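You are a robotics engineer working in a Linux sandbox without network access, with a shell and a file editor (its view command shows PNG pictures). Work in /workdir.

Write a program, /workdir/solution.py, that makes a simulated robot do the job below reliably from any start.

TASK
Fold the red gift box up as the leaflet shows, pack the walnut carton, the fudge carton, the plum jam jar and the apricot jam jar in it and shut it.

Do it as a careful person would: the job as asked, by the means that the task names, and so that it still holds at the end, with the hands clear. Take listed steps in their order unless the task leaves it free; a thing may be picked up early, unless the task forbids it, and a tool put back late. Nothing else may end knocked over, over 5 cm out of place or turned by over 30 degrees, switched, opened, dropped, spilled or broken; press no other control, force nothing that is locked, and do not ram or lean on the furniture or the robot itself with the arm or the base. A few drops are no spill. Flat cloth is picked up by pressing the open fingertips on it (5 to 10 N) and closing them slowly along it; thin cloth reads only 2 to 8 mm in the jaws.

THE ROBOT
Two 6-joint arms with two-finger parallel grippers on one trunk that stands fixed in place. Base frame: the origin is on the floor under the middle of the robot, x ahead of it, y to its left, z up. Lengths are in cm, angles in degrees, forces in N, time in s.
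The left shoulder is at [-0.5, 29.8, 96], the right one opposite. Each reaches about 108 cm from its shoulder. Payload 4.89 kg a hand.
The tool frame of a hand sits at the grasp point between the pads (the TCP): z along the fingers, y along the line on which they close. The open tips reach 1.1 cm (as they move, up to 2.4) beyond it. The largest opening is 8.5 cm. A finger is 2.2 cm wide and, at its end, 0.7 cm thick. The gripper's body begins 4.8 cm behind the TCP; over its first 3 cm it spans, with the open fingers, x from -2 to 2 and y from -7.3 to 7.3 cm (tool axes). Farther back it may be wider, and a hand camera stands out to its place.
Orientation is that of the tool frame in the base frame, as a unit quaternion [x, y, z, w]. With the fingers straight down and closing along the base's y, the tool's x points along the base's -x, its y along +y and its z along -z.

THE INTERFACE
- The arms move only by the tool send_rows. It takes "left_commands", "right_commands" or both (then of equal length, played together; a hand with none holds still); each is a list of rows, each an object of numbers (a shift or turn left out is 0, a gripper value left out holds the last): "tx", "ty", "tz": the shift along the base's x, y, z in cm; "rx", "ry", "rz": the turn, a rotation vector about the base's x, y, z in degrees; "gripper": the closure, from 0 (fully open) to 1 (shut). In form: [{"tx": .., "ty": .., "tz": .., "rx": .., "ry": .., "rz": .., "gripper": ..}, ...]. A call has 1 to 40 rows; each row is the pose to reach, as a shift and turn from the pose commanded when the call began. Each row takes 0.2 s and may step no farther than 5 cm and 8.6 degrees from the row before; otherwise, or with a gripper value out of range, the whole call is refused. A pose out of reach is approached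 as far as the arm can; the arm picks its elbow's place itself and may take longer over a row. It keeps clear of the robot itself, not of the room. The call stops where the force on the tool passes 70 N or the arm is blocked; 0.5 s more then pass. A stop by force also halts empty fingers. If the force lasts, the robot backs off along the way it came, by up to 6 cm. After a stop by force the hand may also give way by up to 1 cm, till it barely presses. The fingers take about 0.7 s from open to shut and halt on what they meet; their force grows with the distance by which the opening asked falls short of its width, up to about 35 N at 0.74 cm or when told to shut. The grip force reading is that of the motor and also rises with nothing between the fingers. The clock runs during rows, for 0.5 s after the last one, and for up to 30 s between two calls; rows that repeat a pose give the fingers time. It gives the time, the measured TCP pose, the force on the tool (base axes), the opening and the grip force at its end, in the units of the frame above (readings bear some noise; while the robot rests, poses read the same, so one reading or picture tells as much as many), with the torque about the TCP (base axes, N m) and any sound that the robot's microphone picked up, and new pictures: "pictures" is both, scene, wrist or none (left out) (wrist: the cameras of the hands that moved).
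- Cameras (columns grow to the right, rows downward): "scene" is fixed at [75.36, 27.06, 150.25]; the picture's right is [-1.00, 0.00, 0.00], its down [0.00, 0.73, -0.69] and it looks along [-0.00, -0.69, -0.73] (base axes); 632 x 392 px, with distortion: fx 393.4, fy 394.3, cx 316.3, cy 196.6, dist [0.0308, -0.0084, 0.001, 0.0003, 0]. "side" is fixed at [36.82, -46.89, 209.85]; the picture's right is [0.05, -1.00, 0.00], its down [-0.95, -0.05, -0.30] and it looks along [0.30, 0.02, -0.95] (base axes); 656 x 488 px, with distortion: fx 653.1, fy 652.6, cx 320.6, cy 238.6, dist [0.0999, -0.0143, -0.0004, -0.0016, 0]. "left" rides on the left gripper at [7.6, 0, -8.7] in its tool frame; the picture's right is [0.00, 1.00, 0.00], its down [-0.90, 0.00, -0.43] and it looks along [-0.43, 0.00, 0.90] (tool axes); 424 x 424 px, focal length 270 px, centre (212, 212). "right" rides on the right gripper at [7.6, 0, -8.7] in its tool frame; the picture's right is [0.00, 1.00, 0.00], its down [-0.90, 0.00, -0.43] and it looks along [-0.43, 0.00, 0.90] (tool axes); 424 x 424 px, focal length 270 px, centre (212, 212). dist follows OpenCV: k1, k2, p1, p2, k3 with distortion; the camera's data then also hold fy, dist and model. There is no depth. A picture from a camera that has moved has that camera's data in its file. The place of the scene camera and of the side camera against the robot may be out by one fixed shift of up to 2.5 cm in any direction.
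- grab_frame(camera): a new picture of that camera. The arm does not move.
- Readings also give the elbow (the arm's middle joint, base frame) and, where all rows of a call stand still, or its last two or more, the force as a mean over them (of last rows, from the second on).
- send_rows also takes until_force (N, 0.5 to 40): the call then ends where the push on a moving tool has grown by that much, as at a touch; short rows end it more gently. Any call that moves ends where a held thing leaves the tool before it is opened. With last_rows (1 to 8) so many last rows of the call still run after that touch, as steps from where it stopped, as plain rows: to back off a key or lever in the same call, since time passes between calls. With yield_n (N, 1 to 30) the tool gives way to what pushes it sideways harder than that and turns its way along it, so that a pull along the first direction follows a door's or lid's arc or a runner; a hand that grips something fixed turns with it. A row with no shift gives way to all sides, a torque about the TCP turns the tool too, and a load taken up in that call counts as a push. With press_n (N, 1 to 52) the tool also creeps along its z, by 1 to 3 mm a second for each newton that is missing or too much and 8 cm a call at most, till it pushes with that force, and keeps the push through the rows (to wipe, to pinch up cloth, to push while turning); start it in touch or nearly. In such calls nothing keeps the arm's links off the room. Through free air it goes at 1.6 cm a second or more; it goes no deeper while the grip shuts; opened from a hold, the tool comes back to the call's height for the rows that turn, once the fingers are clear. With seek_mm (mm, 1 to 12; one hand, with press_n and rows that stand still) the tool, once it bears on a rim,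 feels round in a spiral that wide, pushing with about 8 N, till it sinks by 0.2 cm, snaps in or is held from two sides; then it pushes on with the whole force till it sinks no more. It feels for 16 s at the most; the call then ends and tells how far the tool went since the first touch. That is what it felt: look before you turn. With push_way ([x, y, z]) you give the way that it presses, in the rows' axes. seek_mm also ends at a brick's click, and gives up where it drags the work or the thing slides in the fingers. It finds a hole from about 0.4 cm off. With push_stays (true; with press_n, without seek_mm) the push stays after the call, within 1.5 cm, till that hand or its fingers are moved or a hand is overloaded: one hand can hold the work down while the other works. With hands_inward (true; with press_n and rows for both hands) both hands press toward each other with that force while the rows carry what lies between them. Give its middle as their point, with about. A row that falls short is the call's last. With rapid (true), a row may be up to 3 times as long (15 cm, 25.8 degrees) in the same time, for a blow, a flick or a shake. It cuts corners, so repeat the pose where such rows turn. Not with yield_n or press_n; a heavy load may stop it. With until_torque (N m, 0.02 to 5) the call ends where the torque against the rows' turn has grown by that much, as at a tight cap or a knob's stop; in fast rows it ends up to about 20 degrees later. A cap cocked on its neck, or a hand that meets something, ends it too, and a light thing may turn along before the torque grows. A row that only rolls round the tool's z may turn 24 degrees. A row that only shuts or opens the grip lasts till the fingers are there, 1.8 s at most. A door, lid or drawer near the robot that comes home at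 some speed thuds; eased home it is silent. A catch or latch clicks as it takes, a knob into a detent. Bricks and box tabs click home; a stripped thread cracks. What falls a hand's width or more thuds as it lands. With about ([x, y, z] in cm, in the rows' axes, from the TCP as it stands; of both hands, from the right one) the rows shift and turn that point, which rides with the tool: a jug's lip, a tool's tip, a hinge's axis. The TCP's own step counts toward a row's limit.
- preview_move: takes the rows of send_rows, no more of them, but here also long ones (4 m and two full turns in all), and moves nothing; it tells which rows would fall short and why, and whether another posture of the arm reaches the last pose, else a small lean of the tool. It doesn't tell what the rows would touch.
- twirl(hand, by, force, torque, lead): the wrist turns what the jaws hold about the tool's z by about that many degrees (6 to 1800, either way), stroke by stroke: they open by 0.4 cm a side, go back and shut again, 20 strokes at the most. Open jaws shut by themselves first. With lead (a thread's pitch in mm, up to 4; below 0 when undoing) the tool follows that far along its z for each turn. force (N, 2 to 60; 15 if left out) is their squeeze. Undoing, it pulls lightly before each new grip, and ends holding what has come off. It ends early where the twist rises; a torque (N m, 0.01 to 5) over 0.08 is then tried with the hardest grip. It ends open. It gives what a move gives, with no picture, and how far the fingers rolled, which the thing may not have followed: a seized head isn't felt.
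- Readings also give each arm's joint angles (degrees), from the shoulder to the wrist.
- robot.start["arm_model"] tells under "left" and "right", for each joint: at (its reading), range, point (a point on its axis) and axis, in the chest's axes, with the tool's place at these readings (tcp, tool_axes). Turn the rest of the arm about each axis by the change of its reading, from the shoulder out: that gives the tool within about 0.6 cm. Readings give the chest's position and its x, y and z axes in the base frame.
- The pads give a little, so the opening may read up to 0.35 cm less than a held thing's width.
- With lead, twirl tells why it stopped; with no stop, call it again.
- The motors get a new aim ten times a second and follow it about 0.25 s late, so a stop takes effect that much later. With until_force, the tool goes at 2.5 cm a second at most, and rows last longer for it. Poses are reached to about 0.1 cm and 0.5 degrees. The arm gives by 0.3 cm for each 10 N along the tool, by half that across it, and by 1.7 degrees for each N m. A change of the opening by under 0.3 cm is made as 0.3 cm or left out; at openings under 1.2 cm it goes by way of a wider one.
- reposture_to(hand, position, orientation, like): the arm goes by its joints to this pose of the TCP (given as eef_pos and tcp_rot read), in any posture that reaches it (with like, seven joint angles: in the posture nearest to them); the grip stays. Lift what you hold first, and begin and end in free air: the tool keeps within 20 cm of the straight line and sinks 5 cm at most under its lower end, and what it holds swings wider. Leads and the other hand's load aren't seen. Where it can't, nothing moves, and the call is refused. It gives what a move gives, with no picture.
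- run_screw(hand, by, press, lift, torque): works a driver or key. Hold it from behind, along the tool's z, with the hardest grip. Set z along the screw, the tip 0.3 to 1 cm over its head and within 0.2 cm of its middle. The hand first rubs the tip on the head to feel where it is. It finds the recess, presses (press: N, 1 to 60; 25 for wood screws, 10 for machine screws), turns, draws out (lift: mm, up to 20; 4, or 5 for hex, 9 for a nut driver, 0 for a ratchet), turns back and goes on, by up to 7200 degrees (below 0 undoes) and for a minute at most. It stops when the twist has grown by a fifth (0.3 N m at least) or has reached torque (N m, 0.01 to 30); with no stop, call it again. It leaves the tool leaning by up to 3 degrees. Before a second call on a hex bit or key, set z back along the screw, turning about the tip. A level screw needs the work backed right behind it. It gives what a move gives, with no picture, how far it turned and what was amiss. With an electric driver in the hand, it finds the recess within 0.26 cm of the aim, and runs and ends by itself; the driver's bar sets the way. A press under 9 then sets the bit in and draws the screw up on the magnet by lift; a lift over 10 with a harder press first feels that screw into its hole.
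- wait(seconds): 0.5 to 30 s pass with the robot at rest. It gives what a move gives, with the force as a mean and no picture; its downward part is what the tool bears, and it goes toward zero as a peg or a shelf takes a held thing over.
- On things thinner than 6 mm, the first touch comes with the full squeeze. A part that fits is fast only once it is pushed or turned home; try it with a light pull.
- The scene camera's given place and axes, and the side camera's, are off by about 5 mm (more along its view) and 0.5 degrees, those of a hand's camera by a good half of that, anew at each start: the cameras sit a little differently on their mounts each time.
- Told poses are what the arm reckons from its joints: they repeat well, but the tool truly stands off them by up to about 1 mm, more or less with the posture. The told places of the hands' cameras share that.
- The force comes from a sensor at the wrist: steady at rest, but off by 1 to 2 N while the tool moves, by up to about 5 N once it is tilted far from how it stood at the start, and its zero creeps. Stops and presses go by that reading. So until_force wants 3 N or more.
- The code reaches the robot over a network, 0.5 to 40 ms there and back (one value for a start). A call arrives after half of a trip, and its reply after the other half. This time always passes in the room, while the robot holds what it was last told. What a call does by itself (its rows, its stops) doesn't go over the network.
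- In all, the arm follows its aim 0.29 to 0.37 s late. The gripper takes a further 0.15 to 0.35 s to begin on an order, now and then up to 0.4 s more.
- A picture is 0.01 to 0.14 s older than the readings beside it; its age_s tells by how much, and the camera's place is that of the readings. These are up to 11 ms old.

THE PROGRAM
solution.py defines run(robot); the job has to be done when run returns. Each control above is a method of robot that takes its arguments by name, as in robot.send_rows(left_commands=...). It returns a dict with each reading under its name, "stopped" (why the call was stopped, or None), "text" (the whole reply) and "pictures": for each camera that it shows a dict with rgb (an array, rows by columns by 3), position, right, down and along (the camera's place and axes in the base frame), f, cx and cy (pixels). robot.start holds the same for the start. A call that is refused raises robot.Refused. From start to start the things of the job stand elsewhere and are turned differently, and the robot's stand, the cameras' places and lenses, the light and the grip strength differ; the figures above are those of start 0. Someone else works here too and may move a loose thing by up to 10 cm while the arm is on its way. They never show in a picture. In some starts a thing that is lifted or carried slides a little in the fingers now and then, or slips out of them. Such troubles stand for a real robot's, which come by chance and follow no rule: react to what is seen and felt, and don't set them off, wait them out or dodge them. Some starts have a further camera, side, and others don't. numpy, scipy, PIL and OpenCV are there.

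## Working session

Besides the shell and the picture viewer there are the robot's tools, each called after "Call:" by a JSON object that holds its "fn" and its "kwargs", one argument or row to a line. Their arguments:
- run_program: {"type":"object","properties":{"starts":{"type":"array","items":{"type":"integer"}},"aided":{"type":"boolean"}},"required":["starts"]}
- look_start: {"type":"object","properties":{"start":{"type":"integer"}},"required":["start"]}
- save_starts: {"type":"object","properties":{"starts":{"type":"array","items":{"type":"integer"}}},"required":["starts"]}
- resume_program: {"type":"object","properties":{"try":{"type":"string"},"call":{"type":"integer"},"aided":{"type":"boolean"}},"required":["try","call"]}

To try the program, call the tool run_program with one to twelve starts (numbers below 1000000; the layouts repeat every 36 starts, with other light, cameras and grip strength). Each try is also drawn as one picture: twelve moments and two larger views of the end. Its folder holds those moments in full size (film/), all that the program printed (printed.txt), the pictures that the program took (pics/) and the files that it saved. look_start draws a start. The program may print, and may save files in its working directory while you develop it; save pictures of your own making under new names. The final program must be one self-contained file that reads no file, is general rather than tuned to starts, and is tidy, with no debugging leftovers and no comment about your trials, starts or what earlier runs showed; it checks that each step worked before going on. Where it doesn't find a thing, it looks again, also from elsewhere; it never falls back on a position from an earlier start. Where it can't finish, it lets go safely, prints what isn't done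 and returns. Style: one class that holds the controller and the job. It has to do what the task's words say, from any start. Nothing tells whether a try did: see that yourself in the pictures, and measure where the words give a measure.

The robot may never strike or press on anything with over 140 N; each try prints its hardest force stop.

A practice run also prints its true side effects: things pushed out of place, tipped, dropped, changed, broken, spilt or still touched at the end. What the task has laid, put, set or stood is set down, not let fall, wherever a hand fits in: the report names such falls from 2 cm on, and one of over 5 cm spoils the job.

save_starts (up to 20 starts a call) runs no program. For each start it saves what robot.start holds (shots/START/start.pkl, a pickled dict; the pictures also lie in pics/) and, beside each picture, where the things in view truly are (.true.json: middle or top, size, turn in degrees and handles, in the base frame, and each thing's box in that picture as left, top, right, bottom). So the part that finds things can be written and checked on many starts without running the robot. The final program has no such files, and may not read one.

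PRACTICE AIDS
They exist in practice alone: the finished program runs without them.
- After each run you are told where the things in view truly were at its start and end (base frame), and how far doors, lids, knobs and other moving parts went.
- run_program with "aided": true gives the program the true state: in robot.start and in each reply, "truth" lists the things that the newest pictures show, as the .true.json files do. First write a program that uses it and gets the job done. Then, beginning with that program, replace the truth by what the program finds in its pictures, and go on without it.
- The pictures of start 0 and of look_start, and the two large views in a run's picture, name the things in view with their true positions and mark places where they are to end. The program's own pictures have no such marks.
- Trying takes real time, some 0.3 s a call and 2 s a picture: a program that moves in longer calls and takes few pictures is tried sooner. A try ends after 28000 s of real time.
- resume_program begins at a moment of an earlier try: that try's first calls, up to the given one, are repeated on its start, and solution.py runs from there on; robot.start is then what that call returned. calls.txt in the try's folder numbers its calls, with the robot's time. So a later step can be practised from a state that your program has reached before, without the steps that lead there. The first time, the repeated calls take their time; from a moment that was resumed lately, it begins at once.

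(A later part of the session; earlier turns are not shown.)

Call:
{"fn": "run_program", "kwargs": {
  "starts": [266,267,268,269,270,271,272,273,274,275,276,277]
}}

```text
start 266: the program ran to its end; ended at 980 s after 526 calls; force stops 0; side effects: none; picture: runs/094_start266/film.png
truly, at the start (base frame, cm): red gift box middle [76.6, -29.0, 74.1], turned -101.0 degrees; walnut carton middle [95.1, -4.8, 75.1], turned -82.0 degrees; red gift box inside top [76.9, -29.0, 74.3], turned -101.0 degrees; fudge carton middle [84.9, -53.3, 75.1], turned -122.0 degrees; plum jam jar middle [67.3, -1.5, 76.0], turned -76.0 degrees; apricot jam jar middle [73.8, -59.2, 76.0], turned -91.0 degrees; jar lid middle [72.5, 12.0, 75.3], turned 0.0 degrees; red gift box right inner wall middle [72.7, -49.0, 74.1], turned to 0.0 degrees (shut 90.0, open 0.0); red gift box right front ear middle [65.1, -39.2, 74.1], turned to -0.0 degrees (shut 90.0, open 0.0); red gift box right wall top middle [73.4, -45.4, 74.1], turned to 0.0 degrees (shut 90.0, open 0.0); red gift box left front ear middle [69.7, -15.2, 74.1], turned to -0.0 degrees (shut 90.0, open 0.0); sauerkraut jar middle [77.5, 27.0, 80.2], turned -90.0 degrees; red gift box right outer wall middle [74.1, -41.9, 74.1], turned to 0.0 degrees (shut 90.0, open 0.0); airlock cap middle [83.5, 8.5, 74.8], turned 0.0 degrees; airlock float middle [83.5, 15.5, 75.7], turned 0.0 degrees; red gift box left inner wall middle [80.4, -9.0, 74.1], turned to 0.0 degrees (shut 90.0, open 0.0)
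truly, at the end (base frame, cm): red gift box middle [72.9, -22.2, 74.1], turned -91.0 degrees; walnut carton middle [72.8, -17.0, 75.4], turned -90.0 degrees; red gift box inside top [73.3, -22.2, 74.3], turned -91.0 degrees; fudge carton middle [73.2, -27.4, 75.4], turned -92.0 degrees; plum jam jar middle [76.2, -22.3, 76.3], turned -108.0 degrees; apricot jam jar middle [70.6, -22.2, 76.3], turned -93.0 degrees; sauerkraut jar middle [77.5, 27.0, 80.2], turned -90.0 degrees; red gift box right wall top middle [72.8, -31.7, 80.7], turned to 91.2 degrees (shut 90.0, open 0.0); jar lid middle [72.5, 12.0, 75.3], turned 0.0 degrees; stoneware weight middle [70.5, 41.0, 75.4], turned 0.0 degrees; red gift box right front ear middle [69.3, -31.6, 77.4], turned to 89.5 degrees (shut 90.0, open 0.0); red gift box right outer wall middle [72.8, -32.0, 77.5], turned to 89.6 degrees (shut 90.0, open 0.0); red gift box right lid wing middle [72.8, -30.9, 78.1], turned to 89.1 degrees (shut 90.0, open 0.0); red gift box right inner wall middle [72.8, -31.3, 77.5], turned to 88.2 degrees (shut 90.0, open 0.0); red gift box right back ear middle [76.1, -31.7, 77.3], turned to 89.6 degrees (shut 90.0, open 0.0); airlock body middle [81.5, 41.0, 77.7], turned 0.0 degrees
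truly, parts that move: red gift box right inner wall turns from 90 (shut) to 0 (open) degrees: 0 at the start, 0 to 110.1 on the way, 88.2 at the end; red gift box right front ear turns from 90 (shut) to 0 (open) degrees: -0 at the start, -0 to 111.3 on the way, 89.5 at the end; red gift box right wall top turns from 90 (shut) to 0 (open) degrees: 0 at the start, -0.1 to 99.6 on the way, 91.2 at the end; red gift box left front ear turns from 90 (shut) to 0 (open) degrees: -0 at the start, -0 to 110.7 on the way, 89.5 at the end; red gift box right outer wall turns from 90 (shut) to 0 (open) degrees: 0 at the start, -0.1 to 102.9 on the way, 89.6 at the end; red gift box left inner wall turns from 90 (shut) to 0 (open) degrees: 0 at the start, 0 to 106.8 on the way, 85.8 at the end; red gift box right back ear turns from 90 (shut) to 0 (open) degrees: 0 at the start, 0 to 110.2 on the way, 89.6 at the end; red gift box left wall top turns from 90 (shut) to 0 (open) degrees: 0 at the start, -0.2 to 99.6 on the way, 94.5 at the end
The gift box is folded, packed and shut.

start 267: the program ran to its end; ended at 991 s after 546 calls; force stops 0; side effects: none; picture: runs/094_start267/film.png
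truly, at the start (base frame, cm): red gift box middle [73.0, -33.5, 74.1], turned -81.0 degrees; walnut carton middle [94.5, -7.0, 75.1], turned -105.0 degrees; red gift box inside top [73.4, -33.4, 74.3], turned -81.0 degrees; fudge carton middle [85.5, -58.1, 75.1], turned -58.0 degrees; plum jam jar middle [88.9, 0.2, 76.0], turned -91.0 degrees; apricot jam jar middle [65.9, -55.5, 76.0], turned -67.0 degrees; jar lid middle [72.5, 12.0, 75.3], turned 0.0 degrees; red gift box left inner wall middle [69.9, -13.4, 74.1], turned to 0.0 degrees (shut 90.0, open 0.0); airlock cap middle [83.5, 8.5, 74.8], turned 0.0 degrees; red gift box left wall top middle [70.5, -16.9, 74.1], turned to 0.0 degrees (shut 90.0, open 0.0); airlock float middle [83.5, 15.5, 75.7], turned 0.0 degrees; red gift box left outer wall middle [71.0, -20.5, 74.1], turned to 0.0 degrees (shut 90.0, open 0.0); sauerkraut jar middle [77.5, 27.0, 80.2], turned -90.0 degrees; red gift box left front ear middle [61.9, -22.8, 74.1], turned to -0.0 degrees (shut 90.0, open 0.0); red gift box right front ear middle [65.6, -47.0, 74.1], turned to -0.0 degrees (shut 90.0, open 0.0); red gift box left back ear middle [80.4, -20.0, 74.1], turned to 0.0 degrees (shut 90.0, open 0.0)
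truly, at the end (base frame, cm): red gift box middle [73.4, -22.8, 74.1], turned -91.0 degrees; walnut carton middle [73.2, -17.6, 75.4], turned -89.0 degrees; red gift box inside top [73.8, -22.8, 74.3], turned -91.0 degrees; fudge carton middle [73.5, -28.0, 75.4], turned -91.0 degrees; plum jam jar middle [76.6, -22.8, 76.3], turned -118.0 degrees; apricot jam jar middle [70.9, -22.7, 76.3], turned -65.0 degrees; sauerkraut jar middle [77.5, 27.0, 80.2], turned -90.0 degrees; red gift box right wall top middle [73.2, -32.3, 80.7], turned to 91.4 degrees (shut 90.0, open 0.0); jar lid middle [72.5, 12.0, 75.3], turned 0.0 degrees; red gift box right front ear middle [69.8, -32.3, 77.4], turned to 89.5 degrees (shut 90.0, open 0.0); red gift box right outer wall middle [73.2, -32.7, 77.5], turned to 89.6 degrees (shut 90.0, open 0.0); red gift box right lid wing middle [73.3, -31.5, 78.1], turned to 89.1 degrees (shut 90.0, open 0.0); red gift box right inner wall middle [73.3, -31.9, 77.5], turned to 88.0 degrees (shut 90.0, open 0.0); red gift box right back ear middle [76.6, -32.4, 77.3], turned to 89.6 degrees (shut 90.0, open 0.0); airlock float middle [83.5, 15.5, 75.7], turned 0.0 degrees; red gift box lid middle [73.4, -22.8, 80.5], turned to 91.1 degrees (shut 90.0, open 0.0)
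truly, parts that move: red gift box left inner wall turns from 90 (shut) to 0 (open) degrees: 0 at the start, 0 to 109.7 on the way, 88.1 at the end; red gift box left wall top turns from 90 (shut) to 0 (open) degrees: 0 at the start, -0.3 to 99.1 on the way, 91.7 at the end; red gift box left outer wall turns from 90 (shut) to 0 (open) degrees: 0 at the start, -0.1 to 100.1 on the way, 89.6 at the end; red gift box left front ear turns from 90 (shut) to 0 (open) degrees: -0 at the start, -0 to 106.6 on the way, 89.5 at the end; red gift box right front ear turns from 90 (shut) to 0 (open) degrees: -0 at the start, -0 to 108 on the way, 89.5 at the end; red gift box left back ear turns from 90 (shut) to 0 (open) degrees: 0 at the start, 0 to 109.4 on the way, 89.6 at the end; red gift box right inner wall turns from 90 (shut) to 0 (open) degrees: 0 at the start, 0 to 109 on the way, 88 at the end; red gift box right wall top turns from 90 (shut) to 0 (open) degrees: 0 at the start, 0 to 99.5 on the way, 91.4 at the end
The gift box is folded, packed and shut.

start 268: the program ran to its end; ended at 946 s after 532 calls; force stops 0; side effects: none; picture: runs/094_start268/film.png
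truly, at the start (base frame, cm): red gift box middle [76.3, -33.9, 74.1], turned -88.0 degrees; walnut carton middle [93.4, -8.6, 75.1], turned -94.0 degrees; red gift box inside top [76.7, -33.9, 74.3], turned -88.0 degrees; fudge carton middle [89.9, -54.8, 75.1], turned -100.0 degrees; plum jam jar middle [70.6, -0.3, 76.0], turned -78.0 degrees; apricot jam jar middle [85.2, -61.9, 76.0], turned -90.0 degrees; jar lid middle [72.5, 12.0, 75.3], turned 0.0 degrees; red gift box left inner wall middle [75.5, -13.5, 74.1], turned to 0.0 degrees (shut 90.0, open 0.0); airlock cap middle [83.5, 8.5, 74.8], turned 0.0 degrees; red gift box left wall top middle [75.7, -17.1, 74.1], turned to 0.0 degrees (shut 90.0, open 0.0); airlock float middle [83.5, 15.5, 75.7], turned 0.0 degrees; red gift box left front ear middle [66.5, -22.0, 74.1], turned to -0.0 degrees (shut 90.0, open 0.0); red gift box right front ear middle [67.4, -46.5, 74.1], turned to -0.0 degrees (shut 90.0, open 0.0); red gift box left outer wall middle [75.8, -20.7, 74.1], turned to 0.0 degrees (shut 90.0, open 0.0); red gift box front wall middle [66.9, -34.2, 74.1], turned to 0.0 degrees (shut 90.0, open 0.0); sauerkraut jar middle [77.5, 27.0, 80.2], turned -90.0 degrees
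truly, at the end (base frame, cm): red gift box middle [73.3, -21.9, 74.1], turned -90.0 degrees; walnut carton middle [73.1, -16.6, 75.4], turned -89.0 degrees; red gift box inside top [73.7, -21.9, 74.3], turned -90.0 degrees; fudge carton middle [73.6, -27.2, 75.4], turned -91.0 degrees; plum jam jar middle [76.7, -21.9, 76.3], turned -108.0 degrees; apricot jam jar middle [70.8, -21.9, 76.3], turned -90.0 degrees; sauerkraut jar middle [77.5, 27.0, 80.2], turned -90.0 degrees; jar lid middle [72.5, 12.0, 75.3], turned 0.0 degrees; red gift box right wall top middle [73.3, -31.4, 80.7], turned to 91.2 degrees (shut 90.0, open 0.0); red gift box right front ear middle [69.8, -31.4, 77.4], turned to 89.5 degrees (shut 90.0, open 0.0); red gift box right outer wall middle [73.3, -31.7, 77.5], turned to 89.6 degrees (shut 90.0, open 0.0); red gift box right lid wing middle [73.3, -30.6, 78.1], turned to 89.1 degrees (shut 90.0, open 0.0); red gift box right inner wall middle [73.3, -31.0, 77.5], turned to 88.2 degrees (shut 90.0, open 0.0); red gift box right back ear middle [76.6, -31.4, 77.3], turned to 89.6 degrees (shut 90.0, open 0.0); airlock float middle [83.5, 15.5, 75.7], turned 0.0 degrees; red gift box lid middle [73.3, -21.9, 80.5], turned to 91.1 degrees (shut 90.0, open 0.0)
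truly, parts that move: red gift box left inner wall turns from 90 (shut) to 0 (open) degrees: 0 at the start, 0 to 106.7 on the way, 87.5 at the end; red gift box left wall top turns from 90 (shut) to 0 (open) degrees: 0 at the start, -0.2 to 99.4 on the way, 92.9 at the end; red gift box left front ear turns from 90 (shut) to 0 (open) degrees: -0 at the start, -0 to 110.7 on the way, 89.5 at the end; red gift box right front ear turns from 90 (shut) to 0 (open) degrees: -0 at the start, -0 to 105.5 on the way, 89.5 at the end; red gift box left outer wall turns from 90 (shut) to 0 (open) degrees: 0 at the start, -0.1 to 102.7 on the way, 89.6 at the end; red gift box front wall turns from 90 (shut) to 0 (open) degrees: 0 at the start, 0 to 105 on the way, 89.2 at the end; red gift box right inner wall turns from 90 (shut) to 0 (open) degrees: 0 at the start, 0 to 110.1 on the way, 88.2 at the end; red gift box left back ear turns from 90 (shut) to 0 (open) degrees: 0 at the start, 0 to 108.4 on the way, 89.6 at the end
The gift box is folded, packed and shut.

start 269: the program ran to its end; ended at 989 s after 562 calls; force stops 0; side effects: none; picture: runs/094_start269/film.png
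truly, at the start (base frame, cm): red gift box middle [74.4, -32.1, 74.1], turned -80.0 degrees; walnut carton middle [97.9, -7.6, 75.1], turned -88.0 degrees; red gift box inside top [74.8, -32.0, 74.3], turned -80.0 degrees; fudge carton middle [89.5, -58.4, 75.1], turned -111.0 degrees; plum jam jar middle [83.5, -1.1, 76.0], turned -73.0 degrees; apricot jam jar middle [64.9, -51.3, 76.0], turned -92.0 degrees; red gift box right front ear middle [67.2, -45.7, 74.1], turned to -0.0 degrees (shut 90.0, open 0.0); red gift box left inner wall middle [71.0, -12.0, 74.1], turned to 0.0 degrees (shut 90.0, open 0.0); red gift box front wall middle [65.1, -33.7, 74.1], turned to 0.0 degrees (shut 90.0, open 0.0); jar lid middle [72.5, 12.0, 75.3], turned 0.0 degrees; red gift box left wall top middle [71.6, -15.6, 74.1], turned to 0.0 degrees (shut 90.0, open 0.0); red gift box left front ear middle [63.2, -21.6, 74.1], turned to -0.0 degrees (shut 90.0, open 0.0); red gift box left outer wall middle [72.2, -19.1, 74.1], turned to 0.0 degrees (shut 90.0, open 0.0); airlock cap middle [83.5, 8.5, 74.8], turned 0.0 degrees; red gift box right outer wall middle [76.6, -45.1, 74.1], turned to 0.0 degrees (shut 90.0, open 0.0); red gift box right wall top middle [77.2, -48.7, 74.1], turned to 0.0 degrees (shut 90.0, open 0.0)
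truly, at the end (base frame, cm): red gift box middle [73.3, -22.7, 74.1], turned -90.0 degrees; walnut carton middle [73.5, -17.4, 75.4], turned -93.0 degrees; red gift box inside top [73.7, -22.7, 74.3], turned -90.0 degrees; fudge carton middle [73.9, -28.0, 75.4], turned -87.0 degrees; plum jam jar middle [76.8, -22.7, 76.3], turned -100.0 degrees; apricot jam jar middle [71.1, -22.6, 76.3], turned -92.0 degrees; sauerkraut jar middle [77.5, 27.0, 80.2], turned -90.0 degrees; red gift box right wall top middle [73.3, -32.2, 80.8], turned to 90.3 degrees (shut 90.0, open 0.0); jar lid middle [72.5, 12.0, 75.3], turned 0.0 degrees; stoneware weight middle [70.5, 41.0, 75.4], turned 0.0 degrees; red gift box right front ear middle [69.8, -32.2, 77.4], turned to 89.5 degrees (shut 90.0, open 0.0); red gift box right outer wall middle [73.3, -32.5, 77.5], turned to 89.6 degrees (shut 90.0, open 0.0); red gift box right lid wing middle [73.3, -31.4, 78.1], turned to 89.1 degrees (shut 90.0, open 0.0); red gift box right inner wall middle [73.3, -31.8, 77.5], turned to 89.1 degrees (shut 90.0, open 0.0); red gift box right back ear middle [76.6, -32.2, 77.3], turned to 89.6 degrees (shut 90.0, open 0.0); airlock body middle [81.5, 41.0, 77.7], turned 0.0 degrees
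truly, parts that move: red gift box right front ear turns from 90 (shut) to 0 (open) degrees: -0 at the start, -0 to 111.4 on the way, 89.5 at the end; red gift box left inner wall turns from 90 (shut) to 0 (open) degrees: 0 at the start, 0 to 108.2 on the way, 86.3 at the end; red gift box front wall turns from 90 (shut) to 0 (open) degrees: 0 at the start, 0 to 105.5 on the way, 89.3 at the end; red gift box left wall top turns from 90 (shut) to 0 (open) degrees: 0 at the start, -0.1 to 99.3 on the way, 93.7 at the end; red gift box left front ear turns from 90 (shut) to 0 (open) degrees: -0 at the start, -0 to 107.9 on the way, 89.5 at the end; red gift box left outer wall turns from 90 (shut) to 0 (open) degrees: 0 at the start, -0.1 to 101.1 on the way, 89.6 at the end; red gift box right outer wall turns from 90 (shut) to 0 (open) degrees: 0 at the start, -0.1 to 103 on the way, 89.6 at the end; red gift box right wall top turns from 90 (shut) to 0 (open) degrees: 0 at the start, -0.1 to 98.9 on the way, 90.3 at the end
The gift box is folded, packed and shut.

start 270: the program ran to its end; ended at 980 s after 518 calls; force stops 0; side effects: none; picture: runs/094_start270/film.png
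truly, at the start (base frame, cm): red gift box middle [72.4, -31.4, 74.1], turned -78.0 degrees; walnut carton middle [85.1, -3.7, 75.1], turned -89.0 degrees; red gift box inside top [72.8, -31.3, 74.3], turned -78.0 degrees; fudge carton middle [89.4, -47.6, 75.1], turned -66.0 degrees; plum jam jar middle [66.3, 0.4, 76.0], turned -71.0 degrees; apricot jam jar middle [81.1, -60.6, 76.0], turned -128.0 degrees; jar lid middle [72.5, 12.0, 75.3], turned 0.0 degrees; red gift box left inner wall middle [68.2, -11.4, 74.1], turned to 0.0 degrees (shut 90.0, open 0.0); red gift box right front ear middle [65.8, -45.3, 74.1], turned to -0.0 degrees (shut 90.0, open 0.0); red gift box left wall top middle [68.9, -14.9, 74.1], turned to 0.0 degrees (shut 90.0, open 0.0); red gift box left front ear middle [60.7, -21.3, 74.1], turned to -0.0 degrees (shut 90.0, open 0.0); red gift box left outer wall middle [69.7, -18.5, 74.1], turned to 0.0 degrees (shut 90.0, open 0.0); red gift box front wall middle [63.2, -33.3, 74.1], turned to 0.0 degrees (shut 90.0, open 0.0); airlock cap middle [83.5, 8.5, 74.8], turned 0.0 degrees; sauerkraut jar middle [77.5, 27.0, 80.2], turned -90.0 degrees; red gift box right wall top middle [75.8, -47.8, 74.1], turned to 0.0 degrees (shut 90.0, open 0.0)
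truly, at the end (base frame, cm): red gift box middle [73.2, -22.1, 74.1], turned -90.0 degrees; walnut carton middle [73.0, -17.0, 75.4], turned -89.0 degrees; red gift box inside top [73.6, -22.1, 74.3], turned -90.0 degrees; fudge carton middle [73.6, -27.4, 75.4], turned -90.0 degrees; plum jam jar middle [76.6, -22.2, 76.3], turned -103.0 degrees; apricot jam jar middle [70.7, -22.2, 76.3], turned -128.0 degrees; sauerkraut jar middle [77.5, 27.0, 80.2], turned -90.0 degrees; jar lid middle [72.5, 12.0, 75.3], turned 0.0 degrees; red gift box right wall top middle [73.2, -31.6, 80.8], turned to 90.3 degrees (shut 90.0, open 0.0); red gift box right front ear middle [69.8, -31.6, 77.4], turned to 89.5 degrees (shut 90.0, open 0.0); red gift box right outer wall middle [73.2, -31.9, 77.5], turned to 89.6 degrees (shut 90.0, open 0.0); red gift box right lid wing middle [73.3, -30.8, 78.1], turned to 89.1 degrees (shut 90.0, open 0.0); red gift box right inner wall middle [73.2, -31.2, 77.5], turned to 89.1 degrees (shut 90.0, open 0.0); red gift box right back ear middle [76.5, -31.6, 77.3], turned to 89.6 degrees (shut 90.0, open 0.0); airlock float middle [83.5, 15.5, 75.7], turned 0.0 degrees; red gift box lid middle [73.2, -22.1, 80.5], turned to 91.1 degrees (shut 90.0, open 0.0)
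truly, parts that move: red gift box left inner wall turns from 90 (shut) to 0 (open) degrees: 0 at the start, 0 to 110.8 on the way, 85.6 at the end; red gift box right front ear turns from 90 (shut) to 0 (open) degrees: -0 at the start, -0 to 114.1 on the way, 89.5 at the end; red gift box left wall top turns from 90 (shut) to 0 (open) degrees: 0 at the start, -0.1 to 99.4 on the way, 94.8 at the end; red gift box left front ear turns from 90 (shut) to 0 (open) degrees: -0 at the start, -0 to 112.4 on the way, 89.5 at the end; red gift box left outer wall turns from 90 (shut) to 0 (open) degrees: 0 at the start, -0.1 to 104.4 on the way, 89.6 at the end; red gift box front wall turns from 90 (shut) to 0 (open) degrees: 0 at the start, 0 to 104.9 on the way, 89.3 at the end; red gift box right wall top turns from 90 (shut) to 0 (open) degrees: 0 at the start, -0.1 to 93.6 on the way, 90.3 at the end; red gift box right inner wall turns from 90 (shut) to 0 (open) degrees: 0 at the start, 0 to 115.3 on the way, 89.1 at the end
The gift box is folded, packed and shut.

start 271: the program ran to its end; ended at 1047 s after 552 calls; force stops 1, the hardest at 70 N; side effects: none; picture: runs/094_start271/film.png
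truly, at the start (base frame, cm): red gift box middle [72.6, -30.6, 74.1], turned -108.0 degrees; walnut carton middle [103.0, -18.1, 75.1], turned -109.0 degrees; red gift box inside top [73.0, -30.7, 74.3], turned -108.0 degrees; fudge carton middle [91.6, -55.6, 75.1], turned -88.0 degrees; plum jam jar middle [70.0, 0.6, 76.0], turned -116.0 degrees; apricot jam jar middle [80.8, -60.4, 76.0], turned -129.0 degrees; jar lid middle [72.5, 12.0, 75.3], turned 0.0 degrees; airlock cap middle [83.5, 8.5, 74.8], turned 0.0 degrees; airlock float middle [83.5, 15.5, 75.7], turned 0.0 degrees; sauerkraut jar middle [77.5, 27.0, 80.2], turned -90.0 degrees; red gift box right inner wall middle [66.3, -50.0, 74.1], turned to 0.0 degrees (shut 90.0, open 0.0); red gift box right wall top middle [67.4, -46.6, 74.1], turned to 0.0 degrees (shut 90.0, open 0.0); red gift box left front ear middle [67.5, -16.1, 74.1], turned to -0.0 degrees (shut 90.0, open 0.0); red gift box left inner wall middle [78.9, -11.2, 74.1], turned to 0.0 degrees (shut 90.0, open 0.0); red gift box right front ear middle [60.0, -39.4, 74.1], turned to -0.0 degrees (shut 90.0, open 0.0); red gift box right outer wall middle [68.6, -43.1, 74.1], turned to 0.0 degrees (shut 90.0, open 0.0)
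truly, at the end (base frame, cm): red gift box middle [73.2, -22.1, 74.1], turned -91.0 degrees; walnut carton middle [73.2, -16.9, 75.4], turned -90.0 degrees; red gift box inside top [73.6, -22.1, 74.3], turned -91.0 degrees; fudge carton middle [73.4, -27.2, 75.4], turned -90.0 degrees; plum jam jar middle [76.5, -22.1, 76.3], turned -148.0 degrees; apricot jam jar middle [70.8, -22.0, 76.3], turned -130.0 degrees; sauerkraut jar middle [77.5, 27.0, 80.2], turned -90.0 degrees; jar lid middle [72.5, 12.0, 75.3], turned 0.0 degrees; red gift box right wall top middle [73.0, -31.6, 80.7], turned to 91.1 degrees (shut 90.0, open 0.0); red gift box right front ear middle [69.6, -31.5, 77.4], turned to 89.5 degrees (shut 90.0, open 0.0); red gift box right outer wall middle [73.0, -31.9, 77.5], turned to 89.6 degrees (shut 90.0, open 0.0); red gift box right lid wing middle [73.1, -30.8, 78.1], turned to 89.1 degrees (shut 90.0, open 0.0); red gift box right inner wall middle [73.0, -31.2, 77.5], turned to 88.3 degrees (shut 90.0, open 0.0); red gift box right back ear middle [76.3, -31.7, 77.3], turned to 89.6 degrees (shut 90.0, open 0.0); airlock float middle [83.5, 15.5, 75.7], turned 0.0 degrees; red gift box lid middle [73.2, -22.1, 80.5], turned to 91.1 degrees (shut 90.0, open 0.0)
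truly, parts that move: red gift box right inner wall turns from 90 (shut) to 0 (open) degrees: 0 at the start, 0 to 112.4 on the way, 88.3 at the end; red gift box right wall top turns from 90 (shut) to 0 (open) degrees: 0 at the start, 0 to 94.7 on the way, 91.1 at the end; red gift box left front ear turns from 90 (shut) to 0 (open) degrees: -0 at the start, -0 to 107.3 on the way, 89.5 at the end; red gift box left inner wall turns from 90 (shut) to 0 (open) degrees: 0 at the start, 0 to 109.2 on the way, 86.1 at the end; red gift box right front ear turns from 90 (shut) to 0 (open) degrees: -0 at the start, -0 to 114.8 on the way, 89.5 at the end; red gift box right outer wall turns from 90 (shut) to 0 (open) degrees: 0 at the start, -0.1 to 105.3 on the way, 89.6 at the end; red gift box left wall top turns from 90 (shut) to 0 (open) degrees: 0 at the start, -0.2 to 99.3 on the way, 94.3 at the end; red gift box left outer wall turns from 90 (shut) to 0 (open) degrees: 0 at the start, -0.1 to 101.1 on the way, 89.6 at the end
The gift box is folded, packed and shut.

start 272: the program ran to its end; ended at 993 s after 554 calls; force stops 1, the hardest at 70 N; side effects: none; picture: runs/094_start272/film.png
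truly, at the start (base frame, cm): red gift box middle [78.1, -25.3, 74.1], turned -96.0 degrees; walnut carton middle [97.3, -6.0, 75.1], turned -95.0 degrees; red gift box inside top [78.5, -25.3, 74.3], turned -96.0 degrees; fudge carton middle [86.6, -59.4, 75.1], turned -64.0 degrees; plum jam jar middle [65.4, -9.8, 76.0], turned -66.0 degrees; apricot jam jar middle [66.8, -53.8, 76.0], turned -69.0 degrees; red gift box right front ear middle [67.6, -36.5, 74.1], turned to -0.0 degrees (shut 90.0, open 0.0); jar lid middle [72.5, 12.0, 75.3], turned 0.0 degrees; red gift box left front ear middle [70.1, -12.1, 74.1], turned to -0.0 degrees (shut 90.0, open 0.0); red gift box right inner wall middle [76.1, -45.5, 74.1], turned to 0.0 degrees (shut 90.0, open 0.0); red gift box right wall top middle [76.4, -42.0, 74.1], turned to 0.0 degrees (shut 90.0, open 0.0); red gift box right outer wall middle [76.8, -38.3, 74.1], turned to 0.0 degrees (shut 90.0, open 0.0); red gift box front wall middle [68.8, -24.3, 74.1], turned to 0.0 degrees (shut 90.0, open 0.0); red gift box left inner wall middle [80.2, -5.0, 74.1], turned to 0.0 degrees (shut 90.0, open 0.0); red gift box left wall top middle [79.8, -8.5, 74.1], turned to 0.0 degrees (shut 90.0, open 0.0); airlock cap middle [83.5, 8.5, 74.8], turned 0.0 degrees
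truly, at the end (base frame, cm): red gift box middle [73.2, -22.0, 74.1], turned -90.0 degrees; walnut carton middle [73.4, -16.7, 75.4], turned -89.0 degrees; red gift box inside top [73.6, -22.0, 74.3], turned -90.0 degrees; fudge carton middle [73.7, -27.2, 75.4], turned -91.0 degrees; plum jam jar middle [76.5, -21.9, 76.3], turned -97.0 degrees; apricot jam jar middle [71.1, -22.0, 76.3], turned -69.0 degrees; jar lid middle [72.5, 12.0, 75.3], turned 0.0 degrees; red gift box right wall top middle [73.2, -31.5, 80.7], turned to 91.7 degrees (shut 90.0, open 0.0); red gift box right front ear middle [69.8, -31.5, 77.4], turned to 89.5 degrees (shut 90.0, open 0.0); red gift box right outer wall middle [73.2, -31.8, 77.5], turned to 89.6 degrees (shut 90.0, open 0.0); red gift box right lid wing middle [73.3, -30.7, 78.1], turned to 89.1 degrees (shut 90.0, open 0.0); red gift box right inner wall middle [73.2, -31.1, 77.5], turned to 87.7 degrees (shut 90.0, open 0.0); red gift box right back ear middle [76.5, -31.5, 77.3], turned to 89.6 degrees (shut 90.0, open 0.0); red gift box lid middle [73.2, -22.0, 80.5], turned to 91.1 degrees (shut 90.0, open 0.0); red gift box front wall middle [67.0, -22.0, 77.4], turned to 89.2 degrees (shut 90.0, open 0.0); red gift box tuck flap middle [67.3, -22.0, 77.3], turned to 88.5 degrees (shut 90.0, open 0.0)
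truly, parts that move: red gift box right front ear turns from 90 (shut) to 0 (open) degrees: -0 at the start, -0 to 108.5 on the way, 89.5 at the end; red gift box left front ear turns from 90 (shut) to 0 (open) degrees: -0 at the start, -0 to 112.9 on the way, 89.5 at the end; red gift box right inner wall turns from 90 (shut) to 0 (open) degrees: 0 at the start, -0.1 to 103.1 on the way, 87.7 at the end; red gift box right wall top turns from 90 (shut) to 0 (open) degrees: 0 at the start, -0.1 to 99.6 on the way, 91.7 at the end; red gift box right outer wall turns from 90 (shut) to 0 (open) degrees: 0 at the start, -0.1 to 101.2 on the way, 89.6 at the end; red gift box front wall turns from 90 (shut) to 0 (open) degrees: 0 at the start, 0 to 105.8 on the way, 89.2 at the end; red gift box left inner wall turns from 90 (shut) to 0 (open) degrees: 0 at the start, -0.1 to 107.9 on the way, 88.4 at the end; red gift box left wall top turns from 90 (shut) to 0 (open) degrees: 0 at the start, -0.1 to 99.3 on the way, 91.9 at the end
The gift box is folded, packed and shut.

start 273: the program ran to its end; ended at 975 s after 553 calls; force stops 1, the hardest at 70 N; side effects: none; picture: runs/094_start273/film.png
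truly, at the start (base frame, cm): red gift box middle [73.3, -30.6, 74.1], turned -79.0 degrees; walnut carton middle [87.3, -6.7, 75.1], turned -71.0 degrees; red gift box inside top [73.7, -30.6, 74.3], turned -79.0 degrees; fudge carton middle [91.9, -52.4, 75.1], turned -79.0 degrees; plum jam jar middle [82.4, 1.5, 76.0], turned -117.0 degrees; apricot jam jar middle [68.4, -55.9, 76.0], turned -74.0 degrees; jar lid middle [72.5, 12.0, 75.3], turned 0.0 degrees; red gift box left inner wall middle [69.5, -10.6, 74.1], turned to 0.0 degrees (shut 90.0, open 0.0); airlock cap middle [83.5, 8.5, 74.8], turned 0.0 degrees; airlock float middle [83.5, 15.5, 75.7], turned 0.0 degrees; sauerkraut jar middle [77.5, 27.0, 80.2], turned -90.0 degrees; red gift box right front ear middle [66.4, -44.4, 74.1], turned to -0.0 degrees (shut 90.0, open 0.0); red gift box left wall top middle [70.2, -14.1, 74.1], turned to 0.0 degrees (shut 90.0, open 0.0); red gift box left outer wall middle [70.9, -17.7, 74.1], turned to 0.0 degrees (shut 90.0, open 0.0); red gift box front wall middle [64.0, -32.4, 74.1], turned to 0.0 degrees (shut 90.0, open 0.0); red gift box left front ear middle [61.9, -20.3, 74.1], turned to -0.0 degrees (shut 90.0, open 0.0)
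truly, at the end (base frame, cm): red gift box middle [73.3, -21.9, 74.1], turned -91.0 degrees; walnut carton middle [73.4, -16.6, 75.4], turned -90.0 degrees; red gift box inside top [73.7, -21.9, 74.3], turned -91.0 degrees; fudge carton middle [73.4, -27.3, 75.4], turned -91.0 degrees; plum jam jar middle [76.5, -22.0, 76.3], turned -146.0 degrees; apricot jam jar middle [71.0, -21.9, 76.3], turned -77.0 degrees; sauerkraut jar middle [77.5, 27.0, 80.2], turned -90.0 degrees; jar lid middle [72.5, 12.0, 75.3], turned 0.0 degrees; red gift box right wall top middle [73.2, -31.5, 80.7], turned to 90.6 degrees (shut 90.0, open 0.0); red gift box right front ear middle [69.7, -31.4, 77.4], turned to 89.5 degrees (shut 90.0, open 0.0); red gift box right outer wall middle [73.2, -31.8, 77.5], turned to 89.6 degrees (shut 90.0, open 0.0); red gift box right lid wing middle [73.2, -30.7, 78.1], turned to 89.1 degrees (shut 90.0, open 0.0); red gift box right inner wall middle [73.2, -31.1, 77.5], turned to 88.8 degrees (shut 90.0, open 0.0); red gift box right back ear middle [76.5, -31.5, 77.3], turned to 89.6 degrees (shut 90.0, open 0.0); airlock float middle [83.5, 15.5, 75.7], turned 0.0 degrees; red gift box lid middle [73.3, -21.9, 80.5], turned to 91.1 degrees (shut 90.0, open 0.0)
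truly, parts that move: red gift box left inner wall turns from 90 (shut) to 0 (open) degrees: 0 at the start, 0 to 110 on the way, 87.1 at the end; red gift box right front ear turns from 90 (shut) to 0 (open) degrees: -0 at the start, -0 to 109.9 on the way, 89.5 at the end; red gift box left wall top turns from 90 (shut) to 0 (open) degrees: 0 at the start, -4 to 99.4 on the way, 93.3 at the end; red gift box left outer wall turns from 90 (shut) to 0 (open) degrees: 0 at the start, -0.1 to 99.8 on the way, 89.6 at the end; red gift box front wall turns from 90 (shut) to 0 (open) degrees: 0 at the start, 0 to 104.9 on the way, 89.2 at the end; red gift box left front ear turns from 90 (shut) to 0 (open) degrees: -0 at the start, -0 to 106 on the way, 89.5 at the end; red gift box right inner wall turns from 90 (shut) to 0 (open) degrees: 0 at the start, 0 to 110 on the way, 88.8 at the end; red gift box right wall top turns from 90 (shut) to 0 (open) degrees: 0 at the start, 0 to 99.5 on the way, 90.6 at the end
The gift box is folded, packed and shut.

start 274: the program ran to its end; ended at 995 s after 560 calls; force stops 0; side effects: none; picture: runs/094_start274/film.png
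truly, at the start (base frame, cm): red gift box middle [79.2, -33.7, 74.1], turned -93.0 degrees; walnut carton middle [98.5, -11.5, 75.1], turned -66.0 degrees; red gift box inside top [79.6, -33.7, 74.3], turned -93.0 degrees; fudge carton middle [90.4, -53.7, 75.1], turned -68.0 degrees; plum jam jar middle [70.7, 1.0, 76.0], turned -127.0 degrees; apricot jam jar middle [68.3, -59.4, 76.0], turned -78.0 degrees; red gift box right front ear middle [69.2, -45.5, 74.1], turned to -0.0 degrees (shut 90.0, open 0.0); jar lid middle [72.5, 12.0, 75.3], turned 0.0 degrees; red gift box front wall middle [69.8, -33.2, 74.1], turned to 0.0 degrees (shut 90.0, open 0.0); red gift box right wall top middle [78.3, -50.5, 74.1], turned to 0.0 degrees (shut 90.0, open 0.0); red gift box right outer wall middle [78.5, -46.9, 74.1], turned to 0.0 degrees (shut 90.0, open 0.0); red gift box right inner wall middle [78.1, -54.1, 74.1], turned to 0.0 degrees (shut 90.0, open 0.0); sauerkraut jar middle [77.5, 27.0, 80.2], turned -90.0 degrees; airlock cap middle [83.5, 8.5, 74.8], turned 0.0 degrees; airlock float middle [83.5, 15.5, 75.7], turned 0.0 degrees; red gift box left front ear middle [70.5, -21.0, 74.1], turned to -0.0 degrees (shut 90.0, open 0.0)
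truly, at the end (base frame, cm): red gift box middle [73.2, -22.5, 74.1], turned -89.0 degrees; walnut carton middle [73.0, -17.2, 75.4], turned -91.0 degrees; red gift box inside top [73.6, -22.5, 74.3], turned -89.0 degrees; fudge carton middle [73.7, -27.9, 75.4], turned -84.0 degrees; plum jam jar middle [76.6, -22.5, 76.3], turned -157.0 degrees; apricot jam jar middle [70.7, -22.6, 76.3], turned -80.0 degrees; red gift box right wall top middle [73.4, -32.1, 80.7], turned to 90.7 degrees (shut 90.0, open 0.0); jar lid middle [72.5, 12.0, 75.3], turned 0.0 degrees; red gift box right front ear middle [70.0, -32.1, 77.4], turned to 89.5 degrees (shut 90.0, open 0.0); red gift box right outer wall middle [73.4, -32.4, 77.5], turned to 89.6 degrees (shut 90.0, open 0.0); red gift box right lid wing middle [73.5, -31.3, 78.1], turned to 89.1 degrees (shut 90.0, open 0.0); red gift box right inner wall middle [73.4, -31.7, 77.5], turned to 88.6 degrees (shut 90.0, open 0.0); red gift box right back ear middle [76.8, -32.0, 77.3], turned to 89.6 degrees (shut 90.0, open 0.0); airlock float middle [83.5, 15.5, 75.7], turned 0.0 degrees; red gift box front wall middle [67.1, -22.7, 77.4], turned to 89.3 degrees (shut 90.0, open 0.0); red gift box lid middle [73.3, -22.5, 80.5], turned to 91.1 degrees (shut 90.0, open 0.0)
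truly, parts that move: red gift box right front ear turns from 90 (shut) to 0 (open) degrees: -0 at the start, -0 to 108.6 on the way, 89.5 at the end; red gift box front wall turns from 90 (shut) to 0 (open) degrees: 0 at the start, 0 to 105.5 on the way, 89.3 at the end; red gift box right wall top turns from 90 (shut) to 0 (open) degrees: 0 at the start, 0 to 99.4 on the way, 90.7 at the end; red gift box right outer wall turns from 90 (shut) to 0 (open) degrees: 0 at the start, -0.1 to 101.2 on the way, 89.6 at the end; red gift box right inner wall turns from 90 (shut) to 0 (open) degrees: 0 at the start, 0 to 107.2 on the way, 88.6 at the end; red gift box left front ear turns from 90 (shut) to 0 (open) degrees: -0 at the start, -0 to 110.9 on the way, 89.5 at the end; red gift box right back ear turns from 90 (shut) to 0 (open) degrees: 0 at the start, 0 to 109.5 on the way, 89.6 at the end; red gift box left inner wall turns from 90 (shut) to 0 (open) degrees: 0 at the start, 0 to 107.4 on the way, 85.9 at the end
The gift box is folded, packed and shut.

start 275: the program ran to its end; ended at 1000 s after 550 calls; force stops 0; side effects: none; picture: runs/094_start275/film.png
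truly, at the start (base frame, cm): red gift box middle [74.9, -33.4, 74.1], turned -89.0 degrees; walnut carton middle [89.9, -7.4, 75.1], turned -56.0 degrees; red gift box inside top [75.3, -33.4, 74.3], turned -89.0 degrees; fudge carton middle [90.1, -54.4, 75.1], turned -121.0 degrees; plum jam jar middle [72.9, -1.8, 76.0], turned -112.0 degrees; apricot jam jar middle [82.6, -64.6, 76.0], turned -104.0 degrees; red gift box right front ear middle [65.8, -45.8, 74.1], turned to -0.0 degrees (shut 90.0, open 0.0); red gift box left front ear middle [65.4, -21.3, 74.1], turned to -0.0 degrees (shut 90.0, open 0.0); red gift box left inner wall middle [74.5, -13.0, 74.1], turned to 0.0 degrees (shut 90.0, open 0.0); red gift box front wall middle [65.5, -33.5, 74.1], turned to 0.0 degrees (shut 90.0, open 0.0); jar lid middle [72.5, 12.0, 75.3], turned 0.0 degrees; red gift box right wall top middle [75.2, -50.2, 74.1], turned to 0.0 degrees (shut 90.0, open 0.0); red gift box right outer wall middle [75.1, -46.5, 74.1], turned to 0.0 degrees (shut 90.0, open 0.0); red gift box right inner wall middle [75.2, -53.7, 74.1], turned to 0.0 degrees (shut 90.0, open 0.0); red gift box left wall top middle [74.6, -16.6, 74.1], turned to 0.0 degrees (shut 90.0, open 0.0); red gift box left outer wall middle [74.7, -20.2, 74.1], turned to 0.0 degrees (shut 90.0, open 0.0)
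truly, at the end (base frame, cm): red gift box middle [73.5, -22.4, 74.1], turned -91.0 degrees; walnut carton middle [73.4, -17.2, 75.4], turned -90.0 degrees; red gift box inside top [73.9, -22.4, 74.3], turned -91.0 degrees; fudge carton middle [73.8, -27.7, 75.4], turned -90.0 degrees; plum jam jar middle [76.8, -22.5, 76.3], turned -148.0 degrees; apricot jam jar middle [71.0, -22.3, 76.3], turned -104.0 degrees; sauerkraut jar middle [77.5, 27.0, 80.2], turned -90.0 degrees; red gift box right wall top middle [73.3, -31.9, 80.7], turned to 90.4 degrees (shut 90.0, open 0.0); jar lid middle [72.5, 12.0, 75.3], turned 0.0 degrees; stoneware weight middle [70.5, 41.0, 75.4], turned 0.0 degrees; red gift box right front ear middle [69.9, -31.8, 77.4], turned to 89.5 degrees (shut 90.0, open 0.0); red gift box right outer wall middle [73.3, -32.2, 77.5], turned to 89.6 degrees (shut 90.0, open 0.0); red gift box right lid wing middle [73.4, -31.1, 78.1], turned to 89.1 degrees (shut 90.0, open 0.0); red gift box right inner wall middle [73.3, -31.5, 77.5], turned to 89.0 degrees (shut 90.0, open 0.0); red gift box right back ear middle [76.6, -32.0, 77.3], turned to 89.6 degrees (shut 90.0, open 0.0); airlock body middle [81.5, 41.0, 77.7], turned 0.0 degrees
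truly, parts that move: red gift box right front ear turns from 90 (shut) to 0 (open) degrees: -0 at the start, -0 to 109 on the way, 89.5 at the end; red gift box left front ear turns from 90 (shut) to 0 (open) degrees: -0 at the start, -0 to 118.5 on the way, 89.5 at the end; red gift box left inner wall turns from 90 (shut) to 0 (open) degrees: 0 at the start, -13.9 to 108.6 on the way, 86 at the end; red gift box front wall turns from 90 (shut) to 0 (open) degrees: 0 at the start, 0 to 105.9 on the way, 89.3 at the end; red gift box right wall top turns from 90 (shut) to 0 (open) degrees: 0 at the start, -0.1 to 94 on the way, 90.4 at the end; red gift box right outer wall turns from 90 (shut) to 0 (open) degrees: 0 at the start, -0.1 to 101.4 on the way, 89.6 at the end; red gift box right inner wall turns from 90 (shut) to 0 (open) degrees: 0 at the start, 0 to 118.4 on the way, 89 at the end; red gift box left wall top turns from 90 (shut) to 0 (open) degrees: 0 at the start, -3 to 99.3 on the way, 94.4 at the end
The gift box is folded, packed and shut.

start 276: the program ran to its end; ended at 1017 s after 558 calls; force stops 0; side effects: none; picture: runs/094_start276/film.png
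truly, at the start (base frame, cm): red gift box middle [74.3, -27.7, 74.1], turned -82.0 degrees; walnut carton middle [98.3, -7.6, 75.1], turned -103.0 degrees; red gift box inside top [74.7, -27.6, 74.3], turned -82.0 degrees; fudge carton middle [84.5, -58.4, 75.1], turned -69.0 degrees; plum jam jar middle [80.0, 1.0, 76.0], turned -66.0 degrees; apricot jam jar middle [68.1, -57.3, 76.0], turned -72.0 degrees; jar lid middle [72.5, 12.0, 75.3], turned 0.0 degrees; red gift box right front ear middle [66.7, -41.1, 74.1], turned to -0.0 degrees (shut 90.0, open 0.0); red gift box left inner wall middle [71.6, -7.5, 74.1], turned to 0.0 degrees (shut 90.0, open 0.0); red gift box left wall top middle [72.1, -11.0, 74.1], turned to 0.0 degrees (shut 90.0, open 0.0); red gift box left front ear middle [63.4, -16.8, 74.1], turned to -0.0 degrees (shut 90.0, open 0.0); red gift box right inner wall middle [77.0, -47.9, 74.1], turned to 0.0 degrees (shut 90.0, open 0.0); red gift box right wall top middle [76.5, -44.3, 74.1], turned to 0.0 degrees (shut 90.0, open 0.0); sauerkraut jar middle [77.5, 27.0, 80.2], turned -90.0 degrees; red gift box left outer wall middle [72.6, -14.7, 74.1], turned to 0.0 degrees (shut 90.0, open 0.0); red gift box right outer wall middle [76.1, -40.7, 74.1], turned to 0.0 degrees (shut 90.0, open 0.0)
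truly, at the end (base frame, cm): red gift box middle [73.0, -21.9, 74.1], turned -90.0 degrees; walnut carton middle [73.0, -16.8, 75.4], turned -89.0 degrees; red gift box inside top [73.4, -21.9, 74.3], turned -90.0 degrees; fudge carton middle [73.4, -27.2, 75.4], turned -91.0 degrees; plum jam jar middle [76.3, -22.0, 76.3], turned -100.0 degrees; apricot jam jar middle [70.5, -22.0, 76.3], turned -86.0 degrees; sauerkraut jar middle [77.5, 27.0, 80.2], turned -90.0 degrees; jar lid middle [72.5, 12.0, 75.3], turned 0.0 degrees; red gift box right wall top middle [73.0, -31.5, 80.7], turned to 91.1 degrees (shut 90.0, open 0.0); red gift box right front ear middle [69.6, -31.4, 77.4], turned to 89.5 degrees (shut 90.0, open 0.0); red gift box right outer wall middle [73.0, -31.8, 77.5], turned to 89.6 degrees (shut 90.0, open 0.0); red gift box right lid wing middle [73.1, -30.7, 78.1], turned to 89.1 degrees (shut 90.0, open 0.0); red gift box right inner wall middle [73.0, -31.1, 77.5], turned to 88.3 degrees (shut 90.0, open 0.0); red gift box right back ear middle [76.4, -31.4, 77.3], turned to 89.6 degrees (shut 90.0, open 0.0); airlock body middle [81.5, 41.0, 77.7], turned 0.0 degrees; airlock float middle [83.5, 15.5, 75.7], turned 0.0 degrees
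truly, parts that move: red gift box right front ear turns from 90 (shut) to 0 (open) degrees: -0 at the start, -0 to 111.6 on the way, 89.5 at the end; red gift box left inner wall turns from 90 (shut) to 0 (open) degrees: 0 at the start, 0 to 109 on the way, 88 at the end; red gift box left wall top turns from 90 (shut) to 0 (open) degrees: 0 at the start, -0.1 to 99.4 on the way, 92.4 at the end; red gift box left front ear turns from 90 (shut) to 0 (open) degrees: -0 at the start, -0 to 114.8 on the way, 89.5 at the end; red gift box right inner wall turns from 90 (shut) to 0 (open) degrees: 0 at the start, 0 to 106.8 on the way, 88.3 at the end; red gift box right wall top turns from 90 (shut) to 0 (open) degrees: 0 at the start, -0.1 to 99.3 on the way, 91.1 at the end; red gift box left outer wall turns from 90 (shut) to 0 (open) degrees: 0 at the start, -0.1 to 106 on the way, 89.6 at the end; red gift box right outer wall turns from 90 (shut) to 0 (open) degrees: 0 at the start, -0.1 to 103.1 on the way, 89.6 at the end
The gift box is folded, packed and shut.

start 277: the program ran to its end; ended at 992 s after 550 calls; force stops 0; side effects: none; picture: runs/094_start277/film.png
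truly, at the start (base frame, cm): red gift box middle [78.5, -27.5, 74.1], turned -95.0 degrees; walnut carton middle [93.1, -8.4, 75.1], turned -110.0 degrees; red gift box inside top [78.9, -27.6, 74.3], turned -95.0 degrees; fudge carton middle [88.7, -57.1, 75.1], turned -106.0 degrees; plum jam jar middle [90.1, 1.8, 76.0], turned -127.0 degrees; apricot jam jar middle [75.0, -65.3, 76.0], turned -70.0 degrees; red gift box right front ear middle [68.2, -38.9, 74.1], turned to -0.0 degrees (shut 90.0, open 0.0); red gift box right wall top middle [77.1, -44.2, 74.1], turned to 0.0 degrees (shut 90.0, open 0.0); red gift box right inner wall middle [76.8, -47.8, 74.1], turned to 0.0 degrees (shut 90.0, open 0.0); red gift box right outer wall middle [77.4, -40.6, 74.1], turned to 0.0 degrees (shut 90.0, open 0.0); red gift box front wall middle [69.1, -26.7, 74.1], turned to 0.0 degrees (shut 90.0, open 0.0); stoneware weight middle [70.5, 41.0, 75.4], turned 0.0 degrees; red gift box right back ear middle [86.8, -40.5, 74.1], turned to 0.0 degrees (shut 90.0, open 0.0); red gift box left front ear middle [70.2, -14.5, 74.1], turned to -0.0 degrees (shut 90.0, open 0.0)
truly, at the end (base frame, cm): red gift box middle [73.2, -22.0, 74.1], turned -90.0 degrees; walnut carton middle [73.2, -16.8, 75.4], turned -91.0 degrees; red gift box inside top [73.6, -22.0, 74.3], turned -90.0 degrees; fudge carton middle [73.6, -27.2, 75.4], turned -90.0 degrees; plum jam jar middle [76.5, -22.0, 76.3], turned -150.0 degrees; apricot jam jar middle [70.9, -22.0, 76.3], turned -71.0 degrees; sauerkraut jar middle [77.5, 27.0, 80.2], turned -90.0 degrees; jar lid middle [72.5, 12.0, 75.3], turned 0.0 degrees; red gift box right wall top middle [73.2, -31.5, 80.8], turned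 to 90.1 degrees (shut 90.0, open 0.0); red gift box right front ear middle [69.7, -31.5, 77.4], turned to 89.5 degrees (shut 90.0, open 0.0); red gift box right outer wall middle [73.2, -31.9, 77.5], turned to 89.6 degrees (shut 90.0, open 0.0); red gift box right lid wing middle [73.2, -30.7, 78.1], turned to 89.1 degrees (shut 90.0, open 0.0); red gift box right inner wall middle [73.2, -31.1, 77.5], turned to 89.3 degrees (shut 90.0, open 0.0); red gift box right back ear middle [76.5, -31.5, 77.3], turned to 89.6 degrees (shut 90.0, open 0.0); airlock float middle [83.5, 15.5, 75.7], turned 0.0 degrees; red gift box lid middle [73.3, -22.0, 80.5], turned to 91.1 degrees (shut 90.0, open 0.0)
truly, parts that move: red gift box right front ear turns from 90 (shut) to 0 (open) degrees: -0 at the start, -0 to 112.8 on the way, 89.5 at the end; red gift box right wall top turns from 90 (shut) to 0 (open) degrees: 0 at the start, 0 to 99.3 on the way, 90.1 at the end; red gift box right inner wall turns from 90 (shut) to 0 (open) degrees: 0 at the start, 0 to 110 on the way, 89.3 at the end; red gift box right outer wall turns from 90 (shut) to 0 (open) degrees: 0 at the start, 0 to 103.9 on the way, 89.6 at the end; red gift box front wall turns from 90 (shut) to 0 (open) degrees: 0 at the start, 0 to 104.8 on the way, 89.2 at the end; red gift box right back ear turns from 90 (shut) to 0 (open) degrees: 0 at the start, 0 to 109.7 on the way, 89.6 at the end; red gift box left front ear turns from 90 (shut) to 0 (open) degrees: -0 at the start, -0 to 110.5 on the way, 89.5 at the end; red gift box left outer wall turns from 90 (shut) to 0 (open) degrees: 0 at the start, -0.1 to 102.9 on the way, 89.6 at the end
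The gift box is folded, packed and shut.
```

```bash
cd /workdir
ls runs/094_start266/film; python3 - <<'E'
from PIL import Image, ImageDraw
im=Image.open('runs/094_start266/film.png'); print(im.size)
W,H=im.size
rows=[]
for s in (266,269,275,276):
    im=Image.open(f'runs/094_start{s}/film.png').convert('RGB'); W,H=im.size
    c=im.crop((0,int(H*0.56),W,H)); ImageDraw.Draw(c).text((5,5),str(s),fill=(255,255,0)); rows.append(c)
w=max(r.size[0] for r in rows); h=sum(r.size[1] for r in rows)
o=Image.new('RGB',(w,h)); y=0
for r in rows: o.paste(r,(0,y)); y+=r.size[1]
o.save('view/end_094.png'); print(o.size)
E
```

```text
00_0s.png
01_38s.png
02_78s.png
03_117s.png
04_174s.png
05_248s.png
06_310s.png
07_431s.png
08_601s.png
09_741s.png
10_871s.png
11_980s.png
(1280, 1000)
(1280, 1760)
```

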